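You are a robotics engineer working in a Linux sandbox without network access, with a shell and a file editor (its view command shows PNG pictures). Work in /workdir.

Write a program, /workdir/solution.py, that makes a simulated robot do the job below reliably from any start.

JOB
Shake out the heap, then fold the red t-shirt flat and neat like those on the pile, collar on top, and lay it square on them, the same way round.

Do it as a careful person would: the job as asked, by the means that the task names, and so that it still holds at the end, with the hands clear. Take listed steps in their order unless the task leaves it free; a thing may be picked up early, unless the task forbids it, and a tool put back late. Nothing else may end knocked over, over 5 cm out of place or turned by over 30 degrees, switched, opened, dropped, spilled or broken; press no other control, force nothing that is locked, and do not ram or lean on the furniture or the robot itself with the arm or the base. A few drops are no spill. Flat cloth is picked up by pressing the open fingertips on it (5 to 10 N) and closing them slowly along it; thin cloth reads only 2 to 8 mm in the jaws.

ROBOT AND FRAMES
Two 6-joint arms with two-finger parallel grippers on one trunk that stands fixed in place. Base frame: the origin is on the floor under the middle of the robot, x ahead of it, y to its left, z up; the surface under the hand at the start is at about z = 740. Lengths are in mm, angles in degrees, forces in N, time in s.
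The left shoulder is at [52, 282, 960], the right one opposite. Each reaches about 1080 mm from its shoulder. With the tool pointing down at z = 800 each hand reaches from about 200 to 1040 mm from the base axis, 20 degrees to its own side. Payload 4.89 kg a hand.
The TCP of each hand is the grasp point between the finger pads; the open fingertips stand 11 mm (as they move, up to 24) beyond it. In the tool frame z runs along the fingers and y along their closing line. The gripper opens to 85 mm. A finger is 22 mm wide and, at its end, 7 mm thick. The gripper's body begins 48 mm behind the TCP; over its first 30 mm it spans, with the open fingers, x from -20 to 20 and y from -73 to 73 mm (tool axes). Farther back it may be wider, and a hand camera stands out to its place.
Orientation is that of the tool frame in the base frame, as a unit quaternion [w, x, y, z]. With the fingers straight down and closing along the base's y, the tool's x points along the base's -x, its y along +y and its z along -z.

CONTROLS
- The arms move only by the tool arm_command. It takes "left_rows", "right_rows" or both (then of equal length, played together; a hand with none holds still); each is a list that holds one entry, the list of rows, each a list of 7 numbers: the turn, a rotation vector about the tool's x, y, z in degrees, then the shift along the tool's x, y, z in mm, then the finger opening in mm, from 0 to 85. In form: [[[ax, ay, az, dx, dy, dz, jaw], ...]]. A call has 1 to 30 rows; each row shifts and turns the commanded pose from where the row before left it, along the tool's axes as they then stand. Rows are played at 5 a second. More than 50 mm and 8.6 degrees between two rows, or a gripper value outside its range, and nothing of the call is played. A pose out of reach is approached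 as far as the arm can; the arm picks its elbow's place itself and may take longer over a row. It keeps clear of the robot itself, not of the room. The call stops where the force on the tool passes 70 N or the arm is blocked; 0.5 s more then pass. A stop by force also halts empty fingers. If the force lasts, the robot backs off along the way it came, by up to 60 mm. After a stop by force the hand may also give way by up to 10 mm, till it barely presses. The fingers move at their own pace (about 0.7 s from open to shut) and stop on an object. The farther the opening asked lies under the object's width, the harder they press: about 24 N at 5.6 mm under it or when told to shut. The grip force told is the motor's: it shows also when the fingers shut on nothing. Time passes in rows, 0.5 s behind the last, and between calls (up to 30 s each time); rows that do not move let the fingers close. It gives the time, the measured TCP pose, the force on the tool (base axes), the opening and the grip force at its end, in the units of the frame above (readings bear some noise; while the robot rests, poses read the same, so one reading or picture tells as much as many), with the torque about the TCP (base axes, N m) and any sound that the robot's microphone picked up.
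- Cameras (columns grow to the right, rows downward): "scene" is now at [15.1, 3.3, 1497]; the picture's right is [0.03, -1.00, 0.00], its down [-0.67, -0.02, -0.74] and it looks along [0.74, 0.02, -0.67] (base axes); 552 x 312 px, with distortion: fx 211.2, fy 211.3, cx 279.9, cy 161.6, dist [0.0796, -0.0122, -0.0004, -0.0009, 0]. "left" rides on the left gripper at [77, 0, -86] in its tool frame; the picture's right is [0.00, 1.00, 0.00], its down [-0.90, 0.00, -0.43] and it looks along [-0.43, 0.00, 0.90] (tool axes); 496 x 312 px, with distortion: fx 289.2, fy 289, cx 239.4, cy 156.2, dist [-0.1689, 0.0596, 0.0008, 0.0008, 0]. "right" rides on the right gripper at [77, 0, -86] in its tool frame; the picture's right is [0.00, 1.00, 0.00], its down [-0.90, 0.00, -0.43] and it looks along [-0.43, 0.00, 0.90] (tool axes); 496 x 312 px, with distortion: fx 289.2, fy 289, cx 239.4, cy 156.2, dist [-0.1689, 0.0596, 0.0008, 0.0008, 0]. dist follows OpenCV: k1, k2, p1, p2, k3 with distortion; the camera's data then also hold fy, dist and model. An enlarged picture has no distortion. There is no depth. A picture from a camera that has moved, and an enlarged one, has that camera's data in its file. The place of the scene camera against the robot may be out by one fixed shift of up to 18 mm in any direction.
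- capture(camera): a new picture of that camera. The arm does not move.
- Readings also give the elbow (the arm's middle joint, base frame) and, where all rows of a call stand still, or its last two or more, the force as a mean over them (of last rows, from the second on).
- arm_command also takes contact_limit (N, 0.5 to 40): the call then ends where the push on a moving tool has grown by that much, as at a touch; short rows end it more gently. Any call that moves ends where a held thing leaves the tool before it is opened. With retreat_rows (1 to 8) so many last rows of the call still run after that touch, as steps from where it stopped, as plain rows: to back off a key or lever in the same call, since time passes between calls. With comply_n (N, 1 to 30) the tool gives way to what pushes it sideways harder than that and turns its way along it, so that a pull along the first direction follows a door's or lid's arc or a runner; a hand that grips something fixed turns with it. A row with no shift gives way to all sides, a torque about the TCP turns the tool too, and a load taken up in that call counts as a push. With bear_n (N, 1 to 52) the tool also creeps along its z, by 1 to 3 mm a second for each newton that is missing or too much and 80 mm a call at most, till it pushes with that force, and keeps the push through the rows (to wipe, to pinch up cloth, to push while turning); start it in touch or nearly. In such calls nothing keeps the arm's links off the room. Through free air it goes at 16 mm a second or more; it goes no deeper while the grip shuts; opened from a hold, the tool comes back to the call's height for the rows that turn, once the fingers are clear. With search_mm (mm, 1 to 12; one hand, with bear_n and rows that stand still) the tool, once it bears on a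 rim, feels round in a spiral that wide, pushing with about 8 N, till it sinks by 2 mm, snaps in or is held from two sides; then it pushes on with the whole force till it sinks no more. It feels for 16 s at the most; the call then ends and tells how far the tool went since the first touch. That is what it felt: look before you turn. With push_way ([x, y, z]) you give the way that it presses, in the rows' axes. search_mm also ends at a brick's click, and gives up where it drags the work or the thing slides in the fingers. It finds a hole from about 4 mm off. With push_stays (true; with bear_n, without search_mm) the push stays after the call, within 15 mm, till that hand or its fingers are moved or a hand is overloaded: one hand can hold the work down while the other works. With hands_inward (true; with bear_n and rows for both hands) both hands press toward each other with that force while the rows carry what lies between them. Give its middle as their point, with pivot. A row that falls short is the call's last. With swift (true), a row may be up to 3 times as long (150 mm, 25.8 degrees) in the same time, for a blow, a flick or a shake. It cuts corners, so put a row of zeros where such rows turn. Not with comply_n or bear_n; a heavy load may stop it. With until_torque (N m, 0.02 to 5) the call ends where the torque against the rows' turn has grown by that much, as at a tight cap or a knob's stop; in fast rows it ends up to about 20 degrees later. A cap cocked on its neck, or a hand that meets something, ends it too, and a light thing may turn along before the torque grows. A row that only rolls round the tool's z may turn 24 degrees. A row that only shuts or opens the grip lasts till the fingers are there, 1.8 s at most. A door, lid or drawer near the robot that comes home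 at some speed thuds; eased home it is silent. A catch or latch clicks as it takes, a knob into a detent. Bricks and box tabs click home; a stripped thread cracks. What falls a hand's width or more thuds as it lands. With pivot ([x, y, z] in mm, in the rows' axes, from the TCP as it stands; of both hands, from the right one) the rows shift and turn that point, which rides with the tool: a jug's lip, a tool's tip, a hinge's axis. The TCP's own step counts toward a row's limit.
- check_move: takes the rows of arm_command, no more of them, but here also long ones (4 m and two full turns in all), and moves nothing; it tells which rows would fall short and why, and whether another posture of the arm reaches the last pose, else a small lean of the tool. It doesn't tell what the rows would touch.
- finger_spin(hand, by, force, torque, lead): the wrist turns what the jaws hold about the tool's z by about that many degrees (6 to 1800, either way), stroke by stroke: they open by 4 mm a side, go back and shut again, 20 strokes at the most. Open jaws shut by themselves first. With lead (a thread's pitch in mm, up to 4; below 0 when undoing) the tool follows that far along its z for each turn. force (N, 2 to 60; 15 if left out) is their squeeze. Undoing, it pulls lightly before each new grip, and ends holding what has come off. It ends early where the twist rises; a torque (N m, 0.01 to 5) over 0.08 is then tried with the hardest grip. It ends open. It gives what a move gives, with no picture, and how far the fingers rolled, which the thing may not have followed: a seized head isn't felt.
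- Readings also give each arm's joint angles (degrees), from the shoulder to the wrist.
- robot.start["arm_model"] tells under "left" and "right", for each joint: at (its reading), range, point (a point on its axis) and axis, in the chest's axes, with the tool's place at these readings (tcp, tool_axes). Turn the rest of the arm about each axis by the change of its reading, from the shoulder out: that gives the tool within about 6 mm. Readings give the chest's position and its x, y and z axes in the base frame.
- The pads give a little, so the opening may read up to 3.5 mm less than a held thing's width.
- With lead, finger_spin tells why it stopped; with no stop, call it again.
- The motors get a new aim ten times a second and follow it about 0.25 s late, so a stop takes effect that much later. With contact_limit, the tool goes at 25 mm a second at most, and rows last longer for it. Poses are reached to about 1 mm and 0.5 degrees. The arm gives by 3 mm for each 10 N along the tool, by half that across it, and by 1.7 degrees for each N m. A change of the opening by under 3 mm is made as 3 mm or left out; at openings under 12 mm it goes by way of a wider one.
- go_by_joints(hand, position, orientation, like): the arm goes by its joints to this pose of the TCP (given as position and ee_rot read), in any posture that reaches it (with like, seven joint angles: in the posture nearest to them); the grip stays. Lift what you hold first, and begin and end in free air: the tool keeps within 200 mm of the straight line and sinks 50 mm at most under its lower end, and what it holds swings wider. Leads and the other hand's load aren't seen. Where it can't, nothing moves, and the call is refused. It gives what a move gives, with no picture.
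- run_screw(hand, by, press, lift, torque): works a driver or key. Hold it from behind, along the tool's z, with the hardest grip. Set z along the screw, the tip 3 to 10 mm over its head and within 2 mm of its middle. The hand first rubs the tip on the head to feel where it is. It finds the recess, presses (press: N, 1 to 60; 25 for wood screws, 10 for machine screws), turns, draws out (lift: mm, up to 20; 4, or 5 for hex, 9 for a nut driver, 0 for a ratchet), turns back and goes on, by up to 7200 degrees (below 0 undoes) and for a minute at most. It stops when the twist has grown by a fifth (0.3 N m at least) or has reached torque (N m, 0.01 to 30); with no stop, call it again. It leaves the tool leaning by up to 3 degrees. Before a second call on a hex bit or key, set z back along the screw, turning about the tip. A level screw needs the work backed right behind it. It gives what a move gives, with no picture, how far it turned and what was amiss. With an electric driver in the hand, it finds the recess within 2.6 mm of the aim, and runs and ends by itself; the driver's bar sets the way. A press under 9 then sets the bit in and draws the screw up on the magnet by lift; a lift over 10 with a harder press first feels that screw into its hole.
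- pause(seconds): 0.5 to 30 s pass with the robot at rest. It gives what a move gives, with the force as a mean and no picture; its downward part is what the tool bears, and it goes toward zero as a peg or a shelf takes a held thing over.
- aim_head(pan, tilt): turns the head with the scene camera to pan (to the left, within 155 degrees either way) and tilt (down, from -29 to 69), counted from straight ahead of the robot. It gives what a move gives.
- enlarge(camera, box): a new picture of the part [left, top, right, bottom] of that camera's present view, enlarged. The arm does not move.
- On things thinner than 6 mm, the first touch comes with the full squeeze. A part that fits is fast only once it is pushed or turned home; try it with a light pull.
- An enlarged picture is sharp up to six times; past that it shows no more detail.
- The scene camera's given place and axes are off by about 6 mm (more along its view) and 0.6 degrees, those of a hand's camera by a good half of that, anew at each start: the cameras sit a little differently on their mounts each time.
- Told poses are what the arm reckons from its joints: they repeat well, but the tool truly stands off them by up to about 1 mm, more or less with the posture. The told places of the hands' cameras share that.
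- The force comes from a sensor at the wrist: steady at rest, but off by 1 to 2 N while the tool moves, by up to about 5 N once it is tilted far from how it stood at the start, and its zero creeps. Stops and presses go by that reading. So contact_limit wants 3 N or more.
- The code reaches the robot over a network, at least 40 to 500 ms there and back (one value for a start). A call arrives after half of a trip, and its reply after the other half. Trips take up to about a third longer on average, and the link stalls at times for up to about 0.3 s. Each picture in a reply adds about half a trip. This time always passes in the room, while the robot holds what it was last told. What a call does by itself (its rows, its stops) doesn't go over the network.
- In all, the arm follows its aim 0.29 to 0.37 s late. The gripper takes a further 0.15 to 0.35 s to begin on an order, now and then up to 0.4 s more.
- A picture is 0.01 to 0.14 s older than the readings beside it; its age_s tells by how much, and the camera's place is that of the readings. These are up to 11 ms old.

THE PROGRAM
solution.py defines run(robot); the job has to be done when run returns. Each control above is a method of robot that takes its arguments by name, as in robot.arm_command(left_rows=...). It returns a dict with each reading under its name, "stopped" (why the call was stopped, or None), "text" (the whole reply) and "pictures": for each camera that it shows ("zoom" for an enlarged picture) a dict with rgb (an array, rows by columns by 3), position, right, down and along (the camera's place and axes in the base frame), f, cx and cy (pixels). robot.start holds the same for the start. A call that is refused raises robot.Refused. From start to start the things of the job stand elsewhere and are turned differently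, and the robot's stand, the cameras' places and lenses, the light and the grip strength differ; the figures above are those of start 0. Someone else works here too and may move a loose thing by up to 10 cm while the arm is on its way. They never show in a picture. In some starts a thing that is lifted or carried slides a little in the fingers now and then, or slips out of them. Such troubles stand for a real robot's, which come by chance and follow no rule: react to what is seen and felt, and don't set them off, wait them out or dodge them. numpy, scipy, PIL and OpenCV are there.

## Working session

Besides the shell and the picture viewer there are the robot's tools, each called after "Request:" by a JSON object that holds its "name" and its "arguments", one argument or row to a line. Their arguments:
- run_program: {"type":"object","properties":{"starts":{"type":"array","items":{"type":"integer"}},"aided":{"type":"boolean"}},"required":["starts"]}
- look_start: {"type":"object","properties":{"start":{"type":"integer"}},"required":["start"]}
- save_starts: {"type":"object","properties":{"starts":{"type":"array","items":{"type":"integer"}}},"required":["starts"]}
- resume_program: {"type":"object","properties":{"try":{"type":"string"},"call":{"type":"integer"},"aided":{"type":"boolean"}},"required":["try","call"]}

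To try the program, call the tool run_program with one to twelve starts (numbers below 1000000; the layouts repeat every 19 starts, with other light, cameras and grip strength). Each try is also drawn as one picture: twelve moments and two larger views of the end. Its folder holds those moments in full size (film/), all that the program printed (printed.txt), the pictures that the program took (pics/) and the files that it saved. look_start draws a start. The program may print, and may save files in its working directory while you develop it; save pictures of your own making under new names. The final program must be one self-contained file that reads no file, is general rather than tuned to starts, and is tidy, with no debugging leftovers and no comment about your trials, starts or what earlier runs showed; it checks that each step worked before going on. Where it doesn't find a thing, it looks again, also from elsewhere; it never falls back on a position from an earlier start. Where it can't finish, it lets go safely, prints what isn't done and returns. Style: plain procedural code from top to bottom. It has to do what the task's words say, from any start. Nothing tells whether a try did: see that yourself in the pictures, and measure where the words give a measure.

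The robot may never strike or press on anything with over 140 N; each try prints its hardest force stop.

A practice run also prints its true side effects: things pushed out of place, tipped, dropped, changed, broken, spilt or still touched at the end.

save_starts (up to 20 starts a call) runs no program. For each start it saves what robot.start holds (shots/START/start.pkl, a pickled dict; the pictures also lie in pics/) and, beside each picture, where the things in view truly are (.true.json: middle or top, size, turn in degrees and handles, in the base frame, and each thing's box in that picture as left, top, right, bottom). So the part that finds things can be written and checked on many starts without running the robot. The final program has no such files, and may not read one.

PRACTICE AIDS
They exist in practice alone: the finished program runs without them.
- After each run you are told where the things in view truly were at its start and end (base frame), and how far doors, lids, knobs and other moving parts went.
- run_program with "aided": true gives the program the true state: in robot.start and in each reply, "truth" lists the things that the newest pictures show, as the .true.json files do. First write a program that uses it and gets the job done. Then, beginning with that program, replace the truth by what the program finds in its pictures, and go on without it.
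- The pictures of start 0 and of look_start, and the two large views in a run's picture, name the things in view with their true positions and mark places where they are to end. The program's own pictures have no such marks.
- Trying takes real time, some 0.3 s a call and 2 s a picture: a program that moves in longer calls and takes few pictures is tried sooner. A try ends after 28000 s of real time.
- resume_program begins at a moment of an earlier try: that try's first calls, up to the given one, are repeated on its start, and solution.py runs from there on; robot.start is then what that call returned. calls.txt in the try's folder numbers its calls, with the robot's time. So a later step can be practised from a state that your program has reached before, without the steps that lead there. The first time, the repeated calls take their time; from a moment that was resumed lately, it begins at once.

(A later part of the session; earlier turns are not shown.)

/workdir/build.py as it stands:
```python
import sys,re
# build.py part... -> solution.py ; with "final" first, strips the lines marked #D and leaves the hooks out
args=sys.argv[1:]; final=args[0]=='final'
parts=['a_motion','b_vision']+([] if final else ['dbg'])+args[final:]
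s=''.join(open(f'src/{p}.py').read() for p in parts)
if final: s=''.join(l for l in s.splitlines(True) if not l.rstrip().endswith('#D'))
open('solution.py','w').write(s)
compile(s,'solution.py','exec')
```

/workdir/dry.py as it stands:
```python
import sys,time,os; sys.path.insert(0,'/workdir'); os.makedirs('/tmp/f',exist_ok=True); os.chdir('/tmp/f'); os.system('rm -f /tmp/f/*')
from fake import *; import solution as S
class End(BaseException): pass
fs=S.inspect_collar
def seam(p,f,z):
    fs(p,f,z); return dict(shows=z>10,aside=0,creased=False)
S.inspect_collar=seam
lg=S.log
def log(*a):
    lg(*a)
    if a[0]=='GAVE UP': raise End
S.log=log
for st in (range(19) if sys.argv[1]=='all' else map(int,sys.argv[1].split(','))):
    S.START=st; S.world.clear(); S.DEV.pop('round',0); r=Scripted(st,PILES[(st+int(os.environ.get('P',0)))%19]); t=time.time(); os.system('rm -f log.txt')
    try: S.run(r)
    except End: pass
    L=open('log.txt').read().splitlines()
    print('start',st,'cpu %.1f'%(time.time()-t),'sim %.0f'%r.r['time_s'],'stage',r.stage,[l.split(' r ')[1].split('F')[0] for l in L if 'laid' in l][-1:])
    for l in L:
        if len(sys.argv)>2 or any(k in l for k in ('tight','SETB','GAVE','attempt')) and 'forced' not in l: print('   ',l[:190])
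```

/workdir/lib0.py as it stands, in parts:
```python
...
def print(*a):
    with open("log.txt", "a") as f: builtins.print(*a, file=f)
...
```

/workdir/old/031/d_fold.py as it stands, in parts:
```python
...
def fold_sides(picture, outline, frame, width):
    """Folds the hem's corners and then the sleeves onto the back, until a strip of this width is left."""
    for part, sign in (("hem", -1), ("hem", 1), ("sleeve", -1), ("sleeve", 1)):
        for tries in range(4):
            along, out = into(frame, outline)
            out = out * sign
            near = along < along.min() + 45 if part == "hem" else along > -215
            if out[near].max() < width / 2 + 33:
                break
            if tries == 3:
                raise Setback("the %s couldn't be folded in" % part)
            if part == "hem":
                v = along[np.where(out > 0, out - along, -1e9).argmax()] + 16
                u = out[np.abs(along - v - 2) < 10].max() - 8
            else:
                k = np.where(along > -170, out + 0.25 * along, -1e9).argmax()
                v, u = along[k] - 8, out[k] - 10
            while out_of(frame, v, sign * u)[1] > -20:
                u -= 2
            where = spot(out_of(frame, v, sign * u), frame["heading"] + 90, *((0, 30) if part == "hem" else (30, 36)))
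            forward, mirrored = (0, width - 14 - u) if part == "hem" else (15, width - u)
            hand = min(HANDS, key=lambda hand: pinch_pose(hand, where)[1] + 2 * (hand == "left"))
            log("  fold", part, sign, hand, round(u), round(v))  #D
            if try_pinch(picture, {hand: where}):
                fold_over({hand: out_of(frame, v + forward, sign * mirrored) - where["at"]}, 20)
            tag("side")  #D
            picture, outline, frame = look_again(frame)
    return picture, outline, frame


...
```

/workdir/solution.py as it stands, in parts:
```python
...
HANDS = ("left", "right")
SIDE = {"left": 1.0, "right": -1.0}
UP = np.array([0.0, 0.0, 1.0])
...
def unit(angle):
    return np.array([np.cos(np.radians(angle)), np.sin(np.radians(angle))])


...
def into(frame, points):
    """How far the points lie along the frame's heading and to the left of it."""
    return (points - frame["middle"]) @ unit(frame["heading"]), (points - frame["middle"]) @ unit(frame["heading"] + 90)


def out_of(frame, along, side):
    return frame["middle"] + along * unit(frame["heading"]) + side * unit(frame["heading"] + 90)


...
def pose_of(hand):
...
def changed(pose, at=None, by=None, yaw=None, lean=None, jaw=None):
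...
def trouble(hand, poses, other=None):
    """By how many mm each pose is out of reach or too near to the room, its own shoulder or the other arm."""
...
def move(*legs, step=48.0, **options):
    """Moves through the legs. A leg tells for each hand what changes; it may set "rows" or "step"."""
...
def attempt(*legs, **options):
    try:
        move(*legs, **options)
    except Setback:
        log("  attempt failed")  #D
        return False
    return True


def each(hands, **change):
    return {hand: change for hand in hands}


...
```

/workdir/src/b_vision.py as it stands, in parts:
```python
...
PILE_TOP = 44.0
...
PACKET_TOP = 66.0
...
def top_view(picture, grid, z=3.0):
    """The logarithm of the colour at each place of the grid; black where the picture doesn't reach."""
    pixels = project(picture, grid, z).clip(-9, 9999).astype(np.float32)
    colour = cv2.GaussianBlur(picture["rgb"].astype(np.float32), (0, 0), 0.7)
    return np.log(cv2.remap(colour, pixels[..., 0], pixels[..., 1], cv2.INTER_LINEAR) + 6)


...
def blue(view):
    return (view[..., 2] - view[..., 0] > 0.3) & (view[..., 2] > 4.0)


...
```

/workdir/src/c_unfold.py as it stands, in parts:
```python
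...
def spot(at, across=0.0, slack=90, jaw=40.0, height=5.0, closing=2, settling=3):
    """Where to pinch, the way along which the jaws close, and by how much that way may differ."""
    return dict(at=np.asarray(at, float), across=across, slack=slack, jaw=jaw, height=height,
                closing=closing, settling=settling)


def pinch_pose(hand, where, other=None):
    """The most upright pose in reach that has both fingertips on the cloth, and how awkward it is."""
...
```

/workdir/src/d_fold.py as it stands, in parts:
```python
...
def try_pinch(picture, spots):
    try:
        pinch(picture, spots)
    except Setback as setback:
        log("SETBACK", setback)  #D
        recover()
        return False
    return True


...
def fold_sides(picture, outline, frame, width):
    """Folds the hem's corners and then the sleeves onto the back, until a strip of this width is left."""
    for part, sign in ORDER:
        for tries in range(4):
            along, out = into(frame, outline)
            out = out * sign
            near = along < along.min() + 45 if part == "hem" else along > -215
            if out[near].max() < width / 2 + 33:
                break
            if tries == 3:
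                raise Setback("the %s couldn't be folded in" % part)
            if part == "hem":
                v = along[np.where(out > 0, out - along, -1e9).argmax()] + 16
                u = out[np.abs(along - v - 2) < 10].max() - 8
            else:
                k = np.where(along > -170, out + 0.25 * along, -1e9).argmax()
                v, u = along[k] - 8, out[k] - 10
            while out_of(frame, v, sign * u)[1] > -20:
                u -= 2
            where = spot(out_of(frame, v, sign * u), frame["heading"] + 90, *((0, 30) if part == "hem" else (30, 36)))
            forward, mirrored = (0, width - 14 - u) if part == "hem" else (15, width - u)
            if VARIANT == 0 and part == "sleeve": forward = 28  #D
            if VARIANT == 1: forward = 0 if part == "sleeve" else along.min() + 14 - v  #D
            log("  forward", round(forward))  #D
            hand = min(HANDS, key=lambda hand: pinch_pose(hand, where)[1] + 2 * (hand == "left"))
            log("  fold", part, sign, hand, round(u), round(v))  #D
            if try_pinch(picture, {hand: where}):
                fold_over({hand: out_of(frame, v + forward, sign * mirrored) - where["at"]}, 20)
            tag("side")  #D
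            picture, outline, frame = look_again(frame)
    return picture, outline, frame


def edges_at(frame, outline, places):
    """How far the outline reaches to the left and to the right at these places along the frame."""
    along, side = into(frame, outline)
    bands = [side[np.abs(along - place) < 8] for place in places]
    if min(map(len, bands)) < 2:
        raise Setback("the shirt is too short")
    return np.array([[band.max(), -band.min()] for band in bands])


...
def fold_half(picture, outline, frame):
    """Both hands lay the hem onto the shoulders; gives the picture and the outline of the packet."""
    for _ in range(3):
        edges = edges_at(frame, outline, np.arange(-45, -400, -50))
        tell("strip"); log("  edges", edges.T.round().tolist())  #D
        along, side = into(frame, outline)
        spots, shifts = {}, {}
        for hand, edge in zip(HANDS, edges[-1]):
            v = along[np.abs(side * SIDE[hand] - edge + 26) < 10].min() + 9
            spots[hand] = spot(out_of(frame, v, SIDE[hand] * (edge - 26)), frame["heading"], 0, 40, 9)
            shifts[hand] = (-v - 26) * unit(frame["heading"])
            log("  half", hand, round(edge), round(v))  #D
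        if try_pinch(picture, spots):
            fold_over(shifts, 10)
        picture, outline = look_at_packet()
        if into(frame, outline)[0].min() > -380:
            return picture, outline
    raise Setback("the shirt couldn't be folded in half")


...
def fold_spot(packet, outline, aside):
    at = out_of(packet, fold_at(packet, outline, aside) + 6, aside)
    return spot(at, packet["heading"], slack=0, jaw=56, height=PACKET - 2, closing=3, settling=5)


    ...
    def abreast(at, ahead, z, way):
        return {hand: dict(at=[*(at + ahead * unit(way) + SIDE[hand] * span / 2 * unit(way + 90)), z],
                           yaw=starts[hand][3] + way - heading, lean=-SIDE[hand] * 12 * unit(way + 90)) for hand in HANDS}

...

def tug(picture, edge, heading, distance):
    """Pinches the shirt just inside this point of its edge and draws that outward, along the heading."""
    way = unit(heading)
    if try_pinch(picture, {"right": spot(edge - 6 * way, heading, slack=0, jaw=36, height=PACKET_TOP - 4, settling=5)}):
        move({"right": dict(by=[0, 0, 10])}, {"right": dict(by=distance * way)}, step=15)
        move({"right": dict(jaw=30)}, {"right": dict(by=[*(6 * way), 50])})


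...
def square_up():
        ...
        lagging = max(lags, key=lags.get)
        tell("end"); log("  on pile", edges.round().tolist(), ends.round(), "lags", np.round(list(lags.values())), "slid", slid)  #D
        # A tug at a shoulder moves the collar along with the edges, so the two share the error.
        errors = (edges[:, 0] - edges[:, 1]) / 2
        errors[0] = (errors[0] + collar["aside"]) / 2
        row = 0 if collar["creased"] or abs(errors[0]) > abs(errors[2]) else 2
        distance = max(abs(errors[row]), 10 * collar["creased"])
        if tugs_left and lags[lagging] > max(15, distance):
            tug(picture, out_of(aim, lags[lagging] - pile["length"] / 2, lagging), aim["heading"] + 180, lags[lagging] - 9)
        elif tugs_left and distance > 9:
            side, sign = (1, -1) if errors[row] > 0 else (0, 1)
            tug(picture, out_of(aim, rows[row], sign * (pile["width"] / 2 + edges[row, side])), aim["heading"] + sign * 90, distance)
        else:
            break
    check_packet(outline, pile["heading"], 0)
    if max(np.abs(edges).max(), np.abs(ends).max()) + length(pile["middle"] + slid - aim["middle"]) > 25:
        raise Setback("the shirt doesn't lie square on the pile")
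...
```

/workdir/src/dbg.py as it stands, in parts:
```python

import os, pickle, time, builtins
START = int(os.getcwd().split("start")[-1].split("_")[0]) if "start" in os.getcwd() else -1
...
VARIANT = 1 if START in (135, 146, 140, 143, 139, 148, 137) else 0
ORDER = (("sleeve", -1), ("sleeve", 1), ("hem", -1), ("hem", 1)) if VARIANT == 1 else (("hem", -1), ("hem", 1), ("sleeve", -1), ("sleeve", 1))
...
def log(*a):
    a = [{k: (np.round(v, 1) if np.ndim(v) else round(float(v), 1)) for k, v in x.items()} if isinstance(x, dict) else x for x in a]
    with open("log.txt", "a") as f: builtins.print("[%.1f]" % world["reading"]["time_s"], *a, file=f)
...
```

View /workdir/v/a.png

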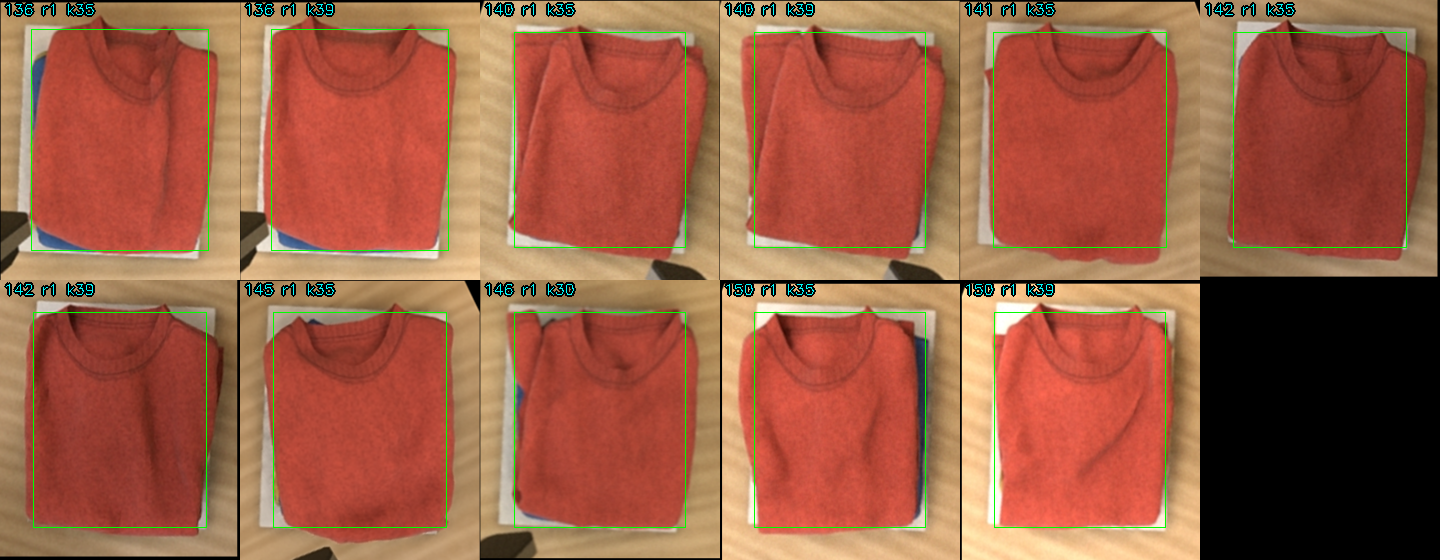

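```bash
cd /workdir; cat > tugs.py <<'E'
import glob,re,sys,ast,numpy as np
for run in sys.argv[1].split(','):
  for d in sorted(glob.glob(f'runs/{run}_start*'),key=lambda d:int(d.split('start')[1])):
    L=open(d+'/log.txt').read().splitlines(); prev=None; seam=None
    for n,l in enumerate(L):
        if '  seam' in l: seam=l
        if '] pile {' in l: prev=None
        if 'on pile' in l:
            e=np.array(ast.literal_eval(l.split('on pile')[1].split(']]')[0].strip()+']]'))
            a=float(seam.split('aside')[1].split()[0]); c=float(seam.split('crease')[1]) if 'crease' in seam else 0
            lags=np.array(l.split('lags [')[1].split(']')[0].split(),float) if 'lags' in l else np.zeros(2)
            cur=(e,a,c,lags)
            if prev is not None:
                e0,a0,c0,l0=prev
                f=lambda e:((e[:,0]-e[:,1])/2)
                print(d[5:],'err',f(e0).round(),'aside',a0,'cr',c0,'lags',l0,'->',f(e).round(),a,c,lags,'| d top edges',(e-e0)[0],'d collar abs %.0f'%(f(e)[:2].mean()+a-f(e0)[:2].mean()-a0))
            prev=cur
E
python tugs.py 027,031,032; python - <<'E'
import glob,ast,numpy as np
for run in ('027','031','032'):
  for d in sorted(glob.glob(f'runs/{run}_start*')):
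    L=open(d+'/log.txt').read().splitlines(); first=False
    for l in L:
        if '  seam' in l: seam=l
        if '] pile {' in l: first=True
        if 'on pile' in l and first:
            first=False; e=np.array(ast.literal_eval(l.split('on pile')[1].split(']]')[0].strip()+']]'))
            print(d[5:],((e[:,0]-e[:,1])/2).round(),seam.split('aside')[1].split()[0],l.split(']]')[1][:34])
E
```

```text
027_start119 err [-21. -12.  -4.] aside 2.0 cr 0 lags [0. 0.] -> [2. 6. 7.] 18.0 0 [0. 0.] | d top edges [ 28. -18.] d collar abs 36
027_start124 err [-10.  -8.  -2.] aside 22.0 cr 0 lags [0. 0.] -> [-4.  2.  4.] 32.0 0 [0. 0.] | d top edges [12. -2.] d collar abs 18
027_start126 err [-12.  -6.   2.] aside 16.0 cr 0 lags [0. 0.] -> [-4. -2.  3.] 26.0 0 [0. 0.] | d top edges [10. -7.] d collar abs 16
027_start126 err [-13.  -6.   2.] aside -6.0 cr 0 lags [0. 0.] -> [-3. -0.  6.] 0.0 0 [0. 0.] | d top edges [13. -7.] d collar abs 14
027_start127 err [-10.  -3.  -4.] aside -12.0 cr 0 lags [0. 0.] -> [ 1.  1. -2.] -2.0 0 [0. 0.] | d top edges [ 11. -12.] d collar abs 18
027_start128 err [-12.  -6.  -2.] aside -6.0 cr 0 lags [0. 0.] -> [-3.  2.  4.] 8.0 0 [0. 0.] | d top edges [ 8. -9.] d collar abs 22
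027_start129 err [-15. -12.  -1.] aside -26.0 cr 0 lags [0. 0.] -> [-24. -14.   0.] -6.0 0 [0. 0.] | d top edges [-17.   1.] d collar abs 15
027_start129 err [-24. -14.   0.] aside -6.0 cr 0 lags [0. 0.] -> [-18. -10.   2.] 6.0 0 [0. 0.] | d top edges [11. -1.] d collar abs 17
027_start129 err [-18. -10.   2.] aside 6.0 cr 0 lags [0. 0.] -> [-6.  1.  8.] 14.0 0 [0. 0.] | d top edges [ 15. -10.] d collar abs 20
031_start136 err [ -8.  -5. -12.] aside -2.0 cr 0.029 lags [27. -1.] -> [16.  2. -2.] 12.0 0.023 [ 9. -5.] | d top edges [ 27. -20.] d collar abs 29
031_start136 err [16.  2. -2.] aside 12.0 cr 0.023 lags [ 9. -5.] -> [ -6. -12. -10.] 4.0 0.018 [15. -5.] | d top edges [-21.  23.] d collar abs -26
031_start136 err [ -6. -12. -10.] aside 4.0 cr 0.018 lags [15. -5.] -> [10. -4. -9.] 14.0 0.022 [ 4. -9.] | d top edges [ 17. -15.] d collar abs 22
031_start136 err [10. -4. -9.] aside 14.0 cr 0.022 lags [ 4. -9.] -> [ -6. -14. -13.] 4.0 0.015 [ 11. -11.] | d top edges [-13.  17.] d collar abs -23
031_start143 err [-13. -11.  -5.] aside 4.0 cr 0.079 lags [-3. -8.] -> [-4. -3.  1.] 10.0 0.02 [-3. -2.] | d top edges [12. -5.] d collar abs 14
032_start136 err [-11.  -4.   2.] aside -12.0 cr 0.029 lags [ 9. -1.] -> [-4.  3.  8.] 14.0 0.006 [9. 1.] | d top edges [12. -3.] d collar abs 34
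032_start139 err [4. 2. 5.] aside 22.0 cr 0.004 lags [-2.  9.] -> [-13. -10.  -8.] 18.0 0.005 [5. 9.] | d top edges [-11.  22.] d collar abs -18
032_start140 err [-10.  -8.   2.] aside -8.0 cr 0.008 lags [  8. -11.] -> [-4. -3.  4.] -12.0 0.007 [  7. -10.] | d top edges [11. -2.] d collar abs 2
032_start142 err [-12.  -8.   0.] aside 2.0 cr 0.035 lags [  2. -11.] -> [-4.  0.  6.] 18.0 0.007 [ 2. -7.] | d top edges [12. -6.] d collar abs 24
032_start143 err [9. 9. 9.] aside 28.0 cr 0.018 lags [-12.  -0.] -> [-4. -1.  0.] 22.0 0.008 [-8.  2.] | d top edges [-4. 22.] d collar abs -18
032_start148 err [10.  6.  4.] aside 18.0 cr 0.009 lags [-4.  6.] -> [ 0. -0.  0.] 2.0 0.006 [2. 6.] | d top edges [-8. 12.] d collar abs -24
032_start150 err [12. 11.  4.] aside 6.0 cr 0.015 lags [-5.  2.] -> [-4. -4. -2.] -6.0 0.026 [1. 3.] | d top edges [-14.  18.] d collar abs -28
027_start114 [0. 2. 4.] 10  [ 3. 13.] slid [0. 0.]
027_start115 [-2.  0.  6.] -8  [ 4. 11.] slid [0. 0.]
027_start119 [-21. -12.  -4.] 2  [ 1. 14.] slid [-0.3  3. ]
027_start123 [ -8. -10.  -6.] -18  [-1. 14.] slid [0. 0.]
027_start124 [-10.  -8.  -2.] 22  [-2. 17.] slid [-0.  3.]
027_start124 [-8. -4. -0.] 8  [-1. 14.] slid [-0.  1.]
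027_start126 [-12.  -6.   2.] 16  [-4. 21.] slid [0. 0.]
027_start126 [-13.  -6.   2.] -6  [ 5. 11.] slid [0. 0.]
027_start127 [-10.  -3.  -4.] -12  [20. -4.] slid [0.7 2.9]
027_start128 [-12.  -6.  -2.] -6  [ 7. 16.] slid [0.1 5. ]
027_start129 [-15. -12.  -1.] -26  [1. 9.] slid [0.9 3.9]
027_start130 [-4.  2.  4.] 22  [ 3. 12.] slid [0. 0.]
027_start131 [-2. -2. -5.] -10  [ 5. 10.] slid [0. 0.]
027_start132 [4. 4. 3.] -6  [ 6. 10.] slid [0. 0.]
031_start136 [ -8.  -5. -12.] -2  [16.  6.] lags [27. -1.] slid [0.
031_start137 [2. 3. 4.] 14  [7. 7.] lags [-3. -6.] slid [0. 0
031_start139 [-3. -2. -2.] 2  [6. 2.] lags [5. 2.] slid [0. 0.]
031_start140 [ 1. -1. -0.] 2  [ 8. 11.] lags [-1. -4.] slid [0.
031_start141 [-14.  -8.  -2.] 16  [ 4. 10.] lags [ 3. -8.] slid [0.
031_start142 [-0. -1.  4.] 0  [6. 6.] lags [ 6. -4.] slid [0. 0
031_start143 [-13. -11.  -5.] 4  [-0. 10.] lags [-3. -8.] slid [0.
031_start145 [-2.  0.  2.] 4  [0. 9.] lags [-4. -8.] slid [0. 0
031_start148 [-2.  1.  7.] 10  [7. 8.] lags [ 0. -8.] slid [0. 0
031_start150 [ 6.  1. -1.] 0  [-1. 12.] lags [-7. -7.] slid [0.
032_start136 [-11.  -4.   2.] -12  [11.  2.] lags [ 9. -1.] slid [0.
032_start139 [4. 2. 5.] 22  [16.  7.] lags [-2.  9.] slid [0.
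032_start140 [-10.  -8.   2.] -8  [ 7. 11.] lags [  8. -11.] slid [
032_start141 [-2.  0.  3.] -8  [ 7. 15.] lags [ -2. -15.] slid [
032_start142 [-12.  -8.   0.] 2  [10. 11.] lags [  2. -11.] slid [
032_start143 [9. 9. 9.] 28  [ 8. 12.] lags [-12.  -0.] slid [
032_start145 [ 3. -2. -6.] 8  [ 6. 16.] lags [-6. -8.] slid [0.
032_start146 [-4. -8. -0.] -12  [3. 0.] lags [ 7. -0.] slid [0. 0
032_start148 [10.  6.  4.] 18  [8. 4.] lags [-4.  6.] slid [0. 0
032_start150 [12. 11.  4.] 6  [3. 5.] lags [-5.  2.] slid [0. 0
```

```bash
cd /workdir; python - <<'E'
s=open('src/d_fold.py').read()
s=s.replace('''    for part, sign in ORDER:
''','''    for part, sign in (("hem", -1), ("hem", 1), ("sleeve", -1), ("sleeve", 1)):
''')
s=s.replace('''            forward, mirrored = (0, width - 14 - u) if part == "hem" else (15, width - u)
            if VARIANT == 0 and part == "sleeve": forward = 28  #D
            if VARIANT == 1: forward = 0 if part == "sleeve" else along.min() + 14 - v  #D
            log("  forward", round(forward))  #D
''','''            # A sleeve is laid a little toward the collar, which draws the side seam taut.
            forward, mirrored = (0, width - 14 - u) if part == "hem" else (25, width - u)
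''')
s=s.replace('''        along, side = into(frame, outline)
        spots, shifts = {}, {}
''','''        along, side = into(frame, outline)
        middles = (edges[:, 0] - edges[:, 1]) / 2
        centring = (middles[:2].mean() - middles[-1]) * unit(frame["heading"] + 90)
        spots, shifts = {}, {}
''')
s=s.replace('''shifts[hand] = (-v - 26) * unit(frame["heading"])''','''shifts[hand] = (-v - 26) * unit(frame["heading"]) + centring''')
s=s.replace('''def tug(picture, edge, heading, distance):
    """Pinches the shirt just inside this point of its edge and draws that outward, along the heading."""
    way = unit(heading)
''','''def tug(picture, edge, heading, distance):
    """Draws this point of the shirt's edge outward, along the heading; the pinch itself does part of that."""
    way = unit(heading)
''')
s=s.replace('''{"right": dict(by=distance * way)}, step=15)''','''{"right": dict(by=(distance - 6) * way)}, step=15)''')
s=s.replace('+ 180, lags[lagging] - 9)','+ 180, lags[lagging] - 3)')
open('src/d_fold.py','w').write(s)
s=open('src/dbg.py').read()
s=''.join(l for l in s.splitlines(True) if not l.startswith(('VARIANT','ORDER')))
open('src/dbg.py','w').write(s)
E
python build.py c_unfold d_fold; python dry.py all 2>&1 | tail -22; python build.py final c_unfold d_fold; python -m pyflakes solution.py; awk 'length>125' solution.py; wc -l solution.py
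```

```text
start 0 cpu 4.2 sim 229 stage 11 ['[ 263 -689   70  -69   37   14] ']
start 1 cpu 4.2 sim 229 stage 11 ['[ 113 -722   70  -61   35   19] ']
start 2 cpu 4.0 sim 228 stage 11 ['[ 183 -660   70  -82   20    3] ']
start 3 cpu 4.5 sim 231 stage 11 ['[ 239 -664   70  -93   40   -2] ']
start 4 cpu 3.4 sim 228 stage 11 ['[  96 -632   70 -107   23   -7] ']
start 5 cpu 4.7 sim 233 stage 11 ['[ 184 -684   70  -84   40    4] ']
start 6 cpu 4.7 sim 232 stage 11 ['[ 214 -642   70  -71   38   13] ']
start 7 cpu 4.5 sim 232 stage 11 ['[ 209 -687   70  -68   37   15] ']
start 8 cpu 4.2 sim 229 stage 11 ['[ 157 -587   70 -113   22   -9] ']
start 9 cpu 3.7 sim 230 stage 11 ['[ 150 -705   70  -75    8    2] ']
start 10 cpu 3.8 sim 232 stage 11 ['[ 141 -667   70  -90   40    0] ']
start 11 cpu 4.0 sim 233 stage 11 ['[ 182 -714   70  -94   40   -3] ']
start 12 cpu 3.7 sim 233 stage 11 ['[ 193 -573   70 -120   21  -12] ']
start 13 cpu 3.9 sim 234 stage 11 ['[ 213 -703   70 -103   31   -7] ']
    [191.2]   tight right 5 [ 539. -658.  132.   37.   11.   -8.    0.]
start 14 cpu 3.9 sim 229 stage 11 ['[ 151 -636   70  -92   32   -1] ']
start 15 cpu 3.8 sim 230 stage 11 ['[ 188 -617   70 -103   27   -6] ']
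start 16 cpu 3.9 sim 230 stage 11 ['[ 245 -684   70 -101   39   -8] ']
start 17 cpu 4.2 sim 229 stage 11 ['[ 161 -745   70  -69   37   14] ']
start 18 cpu 4.5 sim 232 stage 11 ['[ 236 -623   70  -98   40   -6] ']
    move(dict(each(HANDS, by=[0, 0, 45]), step=48), abreast(middle, 200, span, 15), abreast(middle, drop + 55, span, 25), step=70)
    move(abreast(middle + [130, 15], drop + 25, span, 0.8 * lean), abreast(finish + (drop + 12) * unit(heading), drop + 25, span, lean),
            corners = [(along.max() - hem[k]) * unit(heading) + edge[0] * unit(heading + 90) for k, edge in ((0, left), (-1, right))]
            best, least = dict(heading=heading, corners=corners, length=np.ptp(along), width=left[0] - right[0], fault=fault), fault
         *[abreast(end, ahead, z, way) for ahead, z in ((-265, 240), (-250, 195), (-160, 160), (-80, 105), (-25, 50), (0, 20))],
         *[towing(pivot + radius * unit(way + 90), way, high) for way in np.linspace(straight, pile["heading"] - 180, 7)], step=35)
    move(right_to(out_of(pile, end + 50, shift / 2), high - 25), right_to(out_of(pile, end + 15, 0), 95, lean=0.8 * last * ahead),
        pose = pinch_pose("right", spot(out_of(pile, along, 0), pile["heading"] + 90, slack=0, jaw=85, height=PACKET_TOP + 6))[0]
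        move({"right": dict(at=pose[:3] + 35 * UP, yaw=pose[3], lean=pose[4:6], jaw=85)}, {"right": dict(at=pose[:3])}, step=60)
            tug(picture, out_of(aim, rows[row], sign * (pile["width"] / 2 + edges[row, side])), aim["heading"] + sign * 90, distance)
1032 solution.py
python3.13: No module named pyflakes
```

```bash
cd /workdir; awk 'length>120 {print FILENAME":"FNR": "$0}' src/a_motion.py src/b_vision.py src/c_unfold.py src/d_fold.py | grep -v '#D$'; python - <<'E'
import ast,collections
t=ast.parse(open('solution.py').read())
loads=collections.Counter(n.id for n in ast.walk(t) if isinstance(n,ast.Name) and isinstance(n.ctx,ast.Load))
for n in t.body:
    if isinstance(n,ast.FunctionDef):
        if not loads[n.name]: print('unused function',n.name)
        l={x.id for x in ast.walk(n) if isinstance(x,ast.Name) and isinstance(x.ctx,ast.Load)}
        s={x.id for x in ast.walk(n) if isinstance(x,ast.Name) and isinstance(x.ctx,ast.Store)}|{a.arg for x in ast.walk(n) if isinstance(x,ast.arguments) for a in x.args}|{x.name for x in ast.walk(n) if isinstance(x,ast.ExceptHandler) and x.name}
        if s-l-{'_'}: print(n.name,s-l-{'_'})
    if isinstance(n,ast.Assign) and not loads[n.targets[0].id]: print('unused',n.targets[0].id)
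E
grep -nE "\b(tag|log|tell|seen|note|tight|DEV|START|STEPS|pickle)\b" solution.py
```

```text
src/b_vision.py:188:     notches = [(along * end).max() - np.median((along * end)[(np.abs(side) < 18) & (along * end > 0)]) for end in (1, -1)]
src/c_unfold.py:49:         lowered[hand] = dict(at=[min(now[0], 190), (now[1] + pose[1]) / 2, min(now[2], 240)], yaw=(now[3] + pose[3]) / 2)
src/c_unfold.py:87:         attempt(each(holding, by=shift), {hand: dict(at=[*(poses[hand][:2] + shift), 40], lean=[0, 0]) for hand in holding})
src/c_unfold.py:137:     move({"right": dict(at=[70, -460, 510])}, dict(each(["right"]), rows=2), {"right": dict(at=[280, -55, 15], lean=[0, 0])})
src/c_unfold.py:152:     move(dict(each(HANDS, by=[0, 0, 45]), step=48), abreast(middle, 200, span, 15), abreast(middle, drop + 55, span, 25), step=70)
src/c_unfold.py:162:     move(abreast(middle + [130, 15], drop + 25, span, 0.8 * lean), abreast(finish + (drop + 12) * unit(heading), drop + 25, span, lean),
src/c_unfold.py:187:         hem = np.array([depth[np.abs(side - middle) < 8].min() for middle in np.linspace(left[0] - 28, right[0] + 28, 9)])
src/c_unfold.py:190:             corners = [(along.max() - hem[k]) * unit(heading) + edge[0] * unit(heading + 90) for k, edge in ((0, left), (-1, right))]
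src/c_unfold.py:191:             best, least = dict(heading=heading, corners=corners, length=np.ptp(along), width=left[0] - right[0], fault=fault), fault
src/c_unfold.py:245:     scores = dark[np.rint(100 - depths + bends * offsets ** 2).astype(int), 80 + asides + offsets].clip(-0.04, 0.04).mean(1)
src/c_unfold.py:278:             stuck = done[-2:] == ["failed"] * 2 or done[-3:] == ["hem"] * 3 or done[-5:] == ["tips"] * 5 and not hem_in_reach
src/d_fold.py:145:         if try_pinch(picture, {hand: fold_spot(packet, outline, SIDE[hand] * (packet["width"] / 2 - 26)) for hand in HANDS}):
src/d_fold.py:154:                            yaw=starts[hand][3] + way - heading, lean=-SIDE[hand] * 12 * unit(way + 90)) for hand in HANDS}
src/d_fold.py:158:          *[abreast(end, ahead, z, way) for ahead, z in ((-265, 240), (-250, 195), (-160, 160), (-80, 105), (-25, 50), (0, 20))],
src/d_fold.py:193:          *[towing(pivot + radius * unit(way + 90), way, high) for way in np.linspace(straight, pile["heading"] - 180, 7)], step=35)
src/d_fold.py:198:         if not trouble("right", changed(pose_of("right"), at=[*out_of(pile, end - 10, 0), 75], lean=last * ahead)[None]):
src/d_fold.py:200:     move(right_to(out_of(pile, end + 50, shift / 2), high - 25), right_to(out_of(pile, end + 15, 0), 95, lean=0.8 * last * ahead),
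src/d_fold.py:211:     shown = cv2.morphologyEx(np.uint8(blue(top_view(picture, grid, PILE_TOP))), cv2.MORPH_OPEN, np.ones((2, 2), np.uint8))
src/d_fold.py:230:         pose = pinch_pose("right", spot(out_of(pile, along, 0), pile["heading"] + 90, slack=0, jaw=85, height=PACKET_TOP + 6))[0]
src/d_fold.py:231:         move({"right": dict(at=pose[:3] + 35 * UP, yaw=pose[3], lean=pose[4:6], jaw=85)}, {"right": dict(at=pose[:3])}, step=60)
src/d_fold.py:260:             tug(picture, out_of(aim, lags[lagging] - pile["length"] / 2, lagging), aim["heading"] + 180, lags[lagging] - 3)
src/d_fold.py:263:             tug(picture, out_of(aim, rows[row], sign * (pile["width"] / 2 + edges[row, side])), aim["heading"] + sign * 90, distance)
shake_out {'setback'}
try_pinch {'setback'}
unused function run
321:    return np.log(cv2.remap(colour, pixels[..., 0], pixels[..., 1], cv2.INTER_LINEAR) + 6)
415:    raise Setback("the red shirt isn't seen on the table")
```

```bash
cd /workdir; cp solution.py /tmp/before.py; python - <<'E'
def sub(f,pairs):
    s=open(f).read()
    for a,b in pairs:
        assert s.count(a)==1,(f,a,s.count(a))
        s=s.replace(a,b)
    open(f,'w').write(s)
sub('src/b_vision.py',[('(along * end > 0)]) for end in (1, -1)]','(along * end > 0)])\n               for end in (1, -1)]')])
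sub('src/c_unfold.py',[
('min(now[2], 240)], yaw=','min(now[2], 240)],\n                             yaw='),
('attempt(each(holding, by=shift), {hand','attempt(each(holding, by=shift),\n                {hand'),
('rows=2), {"right": dict(at=[280','rows=2),\n         {"right": dict(at=[280'),
('abreast(middle, 200, span, 15), abreast','abreast(middle, 200, span, 15),\n         abreast'),
('0.8 * lean), abreast(finish + (drop + 12) * unit(heading), drop + 25, span, lean),\n         dict(each(HANDS), rows=3), abreast','0.8 * lean),\n         abreast(finish + (drop + 12) * unit(heading), drop + 25, span, lean), dict(each(HANDS), rows=3),\n         abreast'),
('.min() for middle in np.linspace(left','.min()\n                        for middle in np.linspace(left'),
('unit(heading + 90) for k, edge in','unit(heading + 90)\n                       for k, edge in'),
('''            best, least = dict(heading=heading, corners=corners, length=np.ptp(along), width=left[0] - right[0], fault=fault), fault
''','''            best, least = dict(heading=heading, corners=corners, length=np.ptp(along)), fault
            best.update(width=left[0] - right[0], fault=fault)  #D
'''),
('''    scores = dark[np.rint(100 - depths + bends * offsets ** 2).astype(int), 80 + asides + offsets].clip(-0.04, 0.04).mean(1)
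''','''    arcs = dark[np.rint(100 - depths + bends * offsets ** 2).astype(int), 80 + asides + offsets]
    scores = arcs.clip(-0.04, 0.04).mean(1)
'''),
('''stuck = done[-2:] == ["failed"] * 2 or done[-3:] == ["hem"] * 3 or done[-5:] == ["tips"] * 5 and not hem_in_reach''',
 '''stuck = (done[-2:] == ["failed"] * 2 or done[-3:] == ["hem"] * 3
                     or done[-5:] == ["tips"] * 5 and not hem_in_reach)'''),
('''        except Setback as setback:
            log("SETBACK", setback)  #D''','''        except Setback:
            log("SETBACK", sys.exc_info()[1])  #D'''),
])
sub('src/d_fold.py',[
('''    except Setback as setback:
        log("SETBACK", setback)  #D''','''    except Setback:
        log("SETBACK", sys.exc_info()[1])  #D'''),
('''        if try_pinch(picture, {hand: fold_spot(packet, outline, SIDE[hand] * (packet["width"] / 2 - 26)) for hand in HANDS}):
''','''        spots = {hand: fold_spot(packet, outline, SIDE[hand] * (packet["width"] / 2 - 26)) for hand in HANDS}
        if try_pinch(picture, spots):
'''),
('unit(way + 90)) for hand in HANDS}\n\n    heading, way','unit(way + 90))\n                for hand in HANDS}\n\n    heading, way'),
('''         *[abreast(end, ahead, z, way) for ahead, z in ((-265, 240), (-250, 195), (-160, 160), (-80, 105), (-25, 50), (0, 20))],
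         step=35)''','''         *[abreast(end, ahead, z, way)
           for ahead, z in ((-265, 240), (-250, 195), (-160, 160), (-80, 105), (-25, 50), (0, 20))], step=35)'''),
('way, high) for way in np.linspace','way, high)\n           for way in np.linspace'),
('''        if not trouble("right", changed(pose_of("right"), at=[*out_of(pile, end - 10, 0), 75], lean=last * ahead)[None]):
''','''        lowest = changed(pose_of("right"), at=[*out_of(pile, end - 10, 0), 75], lean=last * ahead)
        if not trouble("right", lowest[None]):
'''),
('high - 25), right_to','high - 25),\n         right_to'),
('''    shown = cv2.morphologyEx(np.uint8(blue(top_view(picture, grid, PILE_TOP))), cv2.MORPH_OPEN, np.ones((2, 2), np.uint8))
''','''    shown = np.uint8(blue(top_view(picture, grid, PILE_TOP)))
    shown = cv2.morphologyEx(shown, cv2.MORPH_OPEN, np.ones((2, 2), np.uint8))
'''),
('''        pose = pinch_pose("right", spot(out_of(pile, along, 0), pile["heading"] + 90, slack=0, jaw=85, height=PACKET_TOP + 6))[0]
        move({"right": dict(at=pose[:3] + 35 * UP, yaw=pose[3], lean=pose[4:6], jaw=85)}, {"right"''',
'''        where = spot(out_of(pile, along, 0), pile["heading"] + 90, slack=0, jaw=85, height=PACKET_TOP + 6)
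        pose = pinch_pose("right", where)[0]
        move({"right": dict(at=pose[:3] + 35 * UP, yaw=pose[3], lean=pose[4:6], jaw=85)},
             {"right"'''),
('''            tug(picture, out_of(aim, lags[lagging] - pile["length"] / 2, lagging), aim["heading"] + 180, lags[lagging] - 3)
''','''            edge = out_of(aim, lags[lagging] - pile["length"] / 2, lagging)
            tug(picture, edge, aim["heading"] + 180, lags[lagging] - 3)
'''),
('''            tug(picture, out_of(aim, rows[row], sign * (pile["width"] / 2 + edges[row, side])), aim["heading"] + sign * 90, distance)
''','''            edge = out_of(aim, rows[row], sign * (pile["width"] / 2 + edges[row, side]))
            tug(picture, edge, aim["heading"] + sign * 90, distance)
'''),
])
sub('src/dbg.py',[('import os, pickle','import os, sys, pickle')])
E
python build.py c_unfold d_fold; python dry.py all 2>&1 | tail -22 | cut -c1-90 | head -8; python build.py final c_unfold d_fold;  awk 'length>120' solution.py; sed -n '/^def tug/,$p' solution.py; grep -n '"width"\]\|"fault"' solution.py | grep hem
```

```text
start 0 cpu 3.7 sim 229 stage 11 ['[ 263 -689   70  -69   37   14] ']
start 1 cpu 3.8 sim 229 stage 11 ['[ 113 -722   70  -61   35   19] ']
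start 2 cpu 3.9 sim 228 stage 11 ['[ 183 -660   70  -82   20    3] ']
start 3 cpu 3.9 sim 231 stage 11 ['[ 239 -664   70  -93   40   -2] ']
start 4 cpu 3.1 sim 228 stage 11 ['[  96 -632   70 -107   23   -7] ']
start 5 cpu 4.1 sim 233 stage 11 ['[ 184 -684   70  -84   40    4] ']
start 6 cpu 4.1 sim 232 stage 11 ['[ 214 -642   70  -71   38   13] ']
start 7 cpu 3.7 sim 232 stage 11 ['[ 209 -687   70  -68   37   15] ']
def tug(picture, edge, heading, distance):
    """Draws this point of the shirt's edge outward, along the heading; the pinch itself does part of that."""
    way = unit(heading)
    if try_pinch(picture, {"right": spot(edge - 6 * way, heading, slack=0, jaw=36, height=PACKET_TOP - 4, settling=5)}):
        move({"right": dict(by=[0, 0, 10])}, {"right": dict(by=(distance - 6) * way)}, step=15)
        move({"right": dict(jaw=30)}, {"right": dict(by=[*(6 * way), 50])})


def pat_flat(pile):
    """Presses the open fingertips on the shirt at one place after another, from its fold to its collar."""
    for along in (-85, -50, -10, 30, 70):
        where = spot(out_of(pile, along, 0), pile["heading"] + 90, slack=0, jaw=85, height=PACKET_TOP + 6)
        pose = pinch_pose("right", where)[0]
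        move({"right": dict(at=pose[:3] + 35 * UP, yaw=pose[3], lean=pose[4:6], jaw=85)},
             {"right": dict(at=pose[:3])}, step=60)
        move(dict(each(["right"]), rows=6), bear_n=7)
        move({"right": dict(at=pose[:3] + 35 * UP)})


def square_up():
    """Pats the shirt flat, tugs its edges over the pile's and its collar smooth, and checks edges, size and collar."""
    pile = world["pile"]
    rows = np.linspace(pile["length"] / 2 - 48, 35 - pile["length"] / 2, 3)
    for tugs_left in (4, 3, 2, 1, 0):
        pat_flat(pile)
        picture, outline = survey(red, pile["middle"], PACKET_TOP)
        packet = rectangle_of(outline, pile["heading"])
        collar = inspect_collar(picture, dict(packet, middle=out_of(packet, packet["length"] / 2, 0)), PACKET_TOP)
        slid = pile_shift(picture, pile)
        aim = dict(pile, middle=pile["middle"] + slid * (0.5 if length(slid) < 26 else 1))
        edges = edges_at(aim, outline, rows) - pile["width"] / 2
        along = into(aim, outline)[0]
        ends = np.array([along.max(), -along.min()]) - pile["length"] / 2
        lags = {aside: fold_at(aim, outline, aside) + pile["length"] / 2 for aside in (55, -55)}
        lagging = max(lags, key=lags.get)
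        # A tug at a shoulder moves the collar along with the edges, so the two share the error.
        errors = (edges[:, 0] - edges[:, 1]) / 2
        errors[0] = (errors[0] + collar["aside"]) / 2
        row = 0 if collar["creased"] or abs(errors[0]) > abs(errors[2]) else 2
        distance = max(abs(errors[row]), 10 * collar["creased"])
        if tugs_left and lags[lagging] > max(15, distance):
            edge = out_of(aim, lags[lagging] - pile["length"] / 2, lagging)
            tug(picture, edge, aim["heading"] + 180, lags[lagging] - 3)
        elif tugs_left and distance > 9:
            side, sign = (1, -1) if errors[row] > 0 else (0, 1)
            edge = out_of(aim, rows[row], sign * (pile["width"] / 2 + edges[row, side]))
            tug(picture, edge, aim["heading"] + sign * 90, distance)
        else:
            break
    check_packet(outline, pile["heading"], 0)
    if max(np.abs(edges).max(), np.abs(ends).max()) + length(pile["middle"] + slid - aim["middle"]) > 25:
        raise Setback("the shirt doesn't lie square on the pile")
    if not collar["shows"] or collar["creased"] or abs(collar["aside"]) > 22:
        raise Setback("the collar doesn't lie smooth in the middle on top")


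def run(robot):
    world.update(robot=robot, reading=robot.start, jaw={hand: 85.0 for hand in HANDS})
    for _ in range(3):
        try:
            if "pile" not in world:
                find_table()
                world["pile"] = measure_pile(find_pile())
            picture, outline, frame = fold_sides(*shake_out(), world["pile"]["width"] - 3)
            picture, outline = fold_half(picture, outline, frame)
            tow_onto_pile(*turn_over(picture, outline, frame["heading"]))
            square_up()
            return
        except (Setback, ValueError) as setback:
            # A ValueError comes of an outline that lacks the part looked for.
            problem = setback if isinstance(setback, Setback) else "the shirt's shape wasn't made out"
            recover()
    print("Not done: the red shirt doesn't lie neatly folded on the pile, because %s." % problem)
```

```bash
cd /workdir; mkdir -p old/033; cp src/*.py solution.py old/033/
```

```text
(no output)
```

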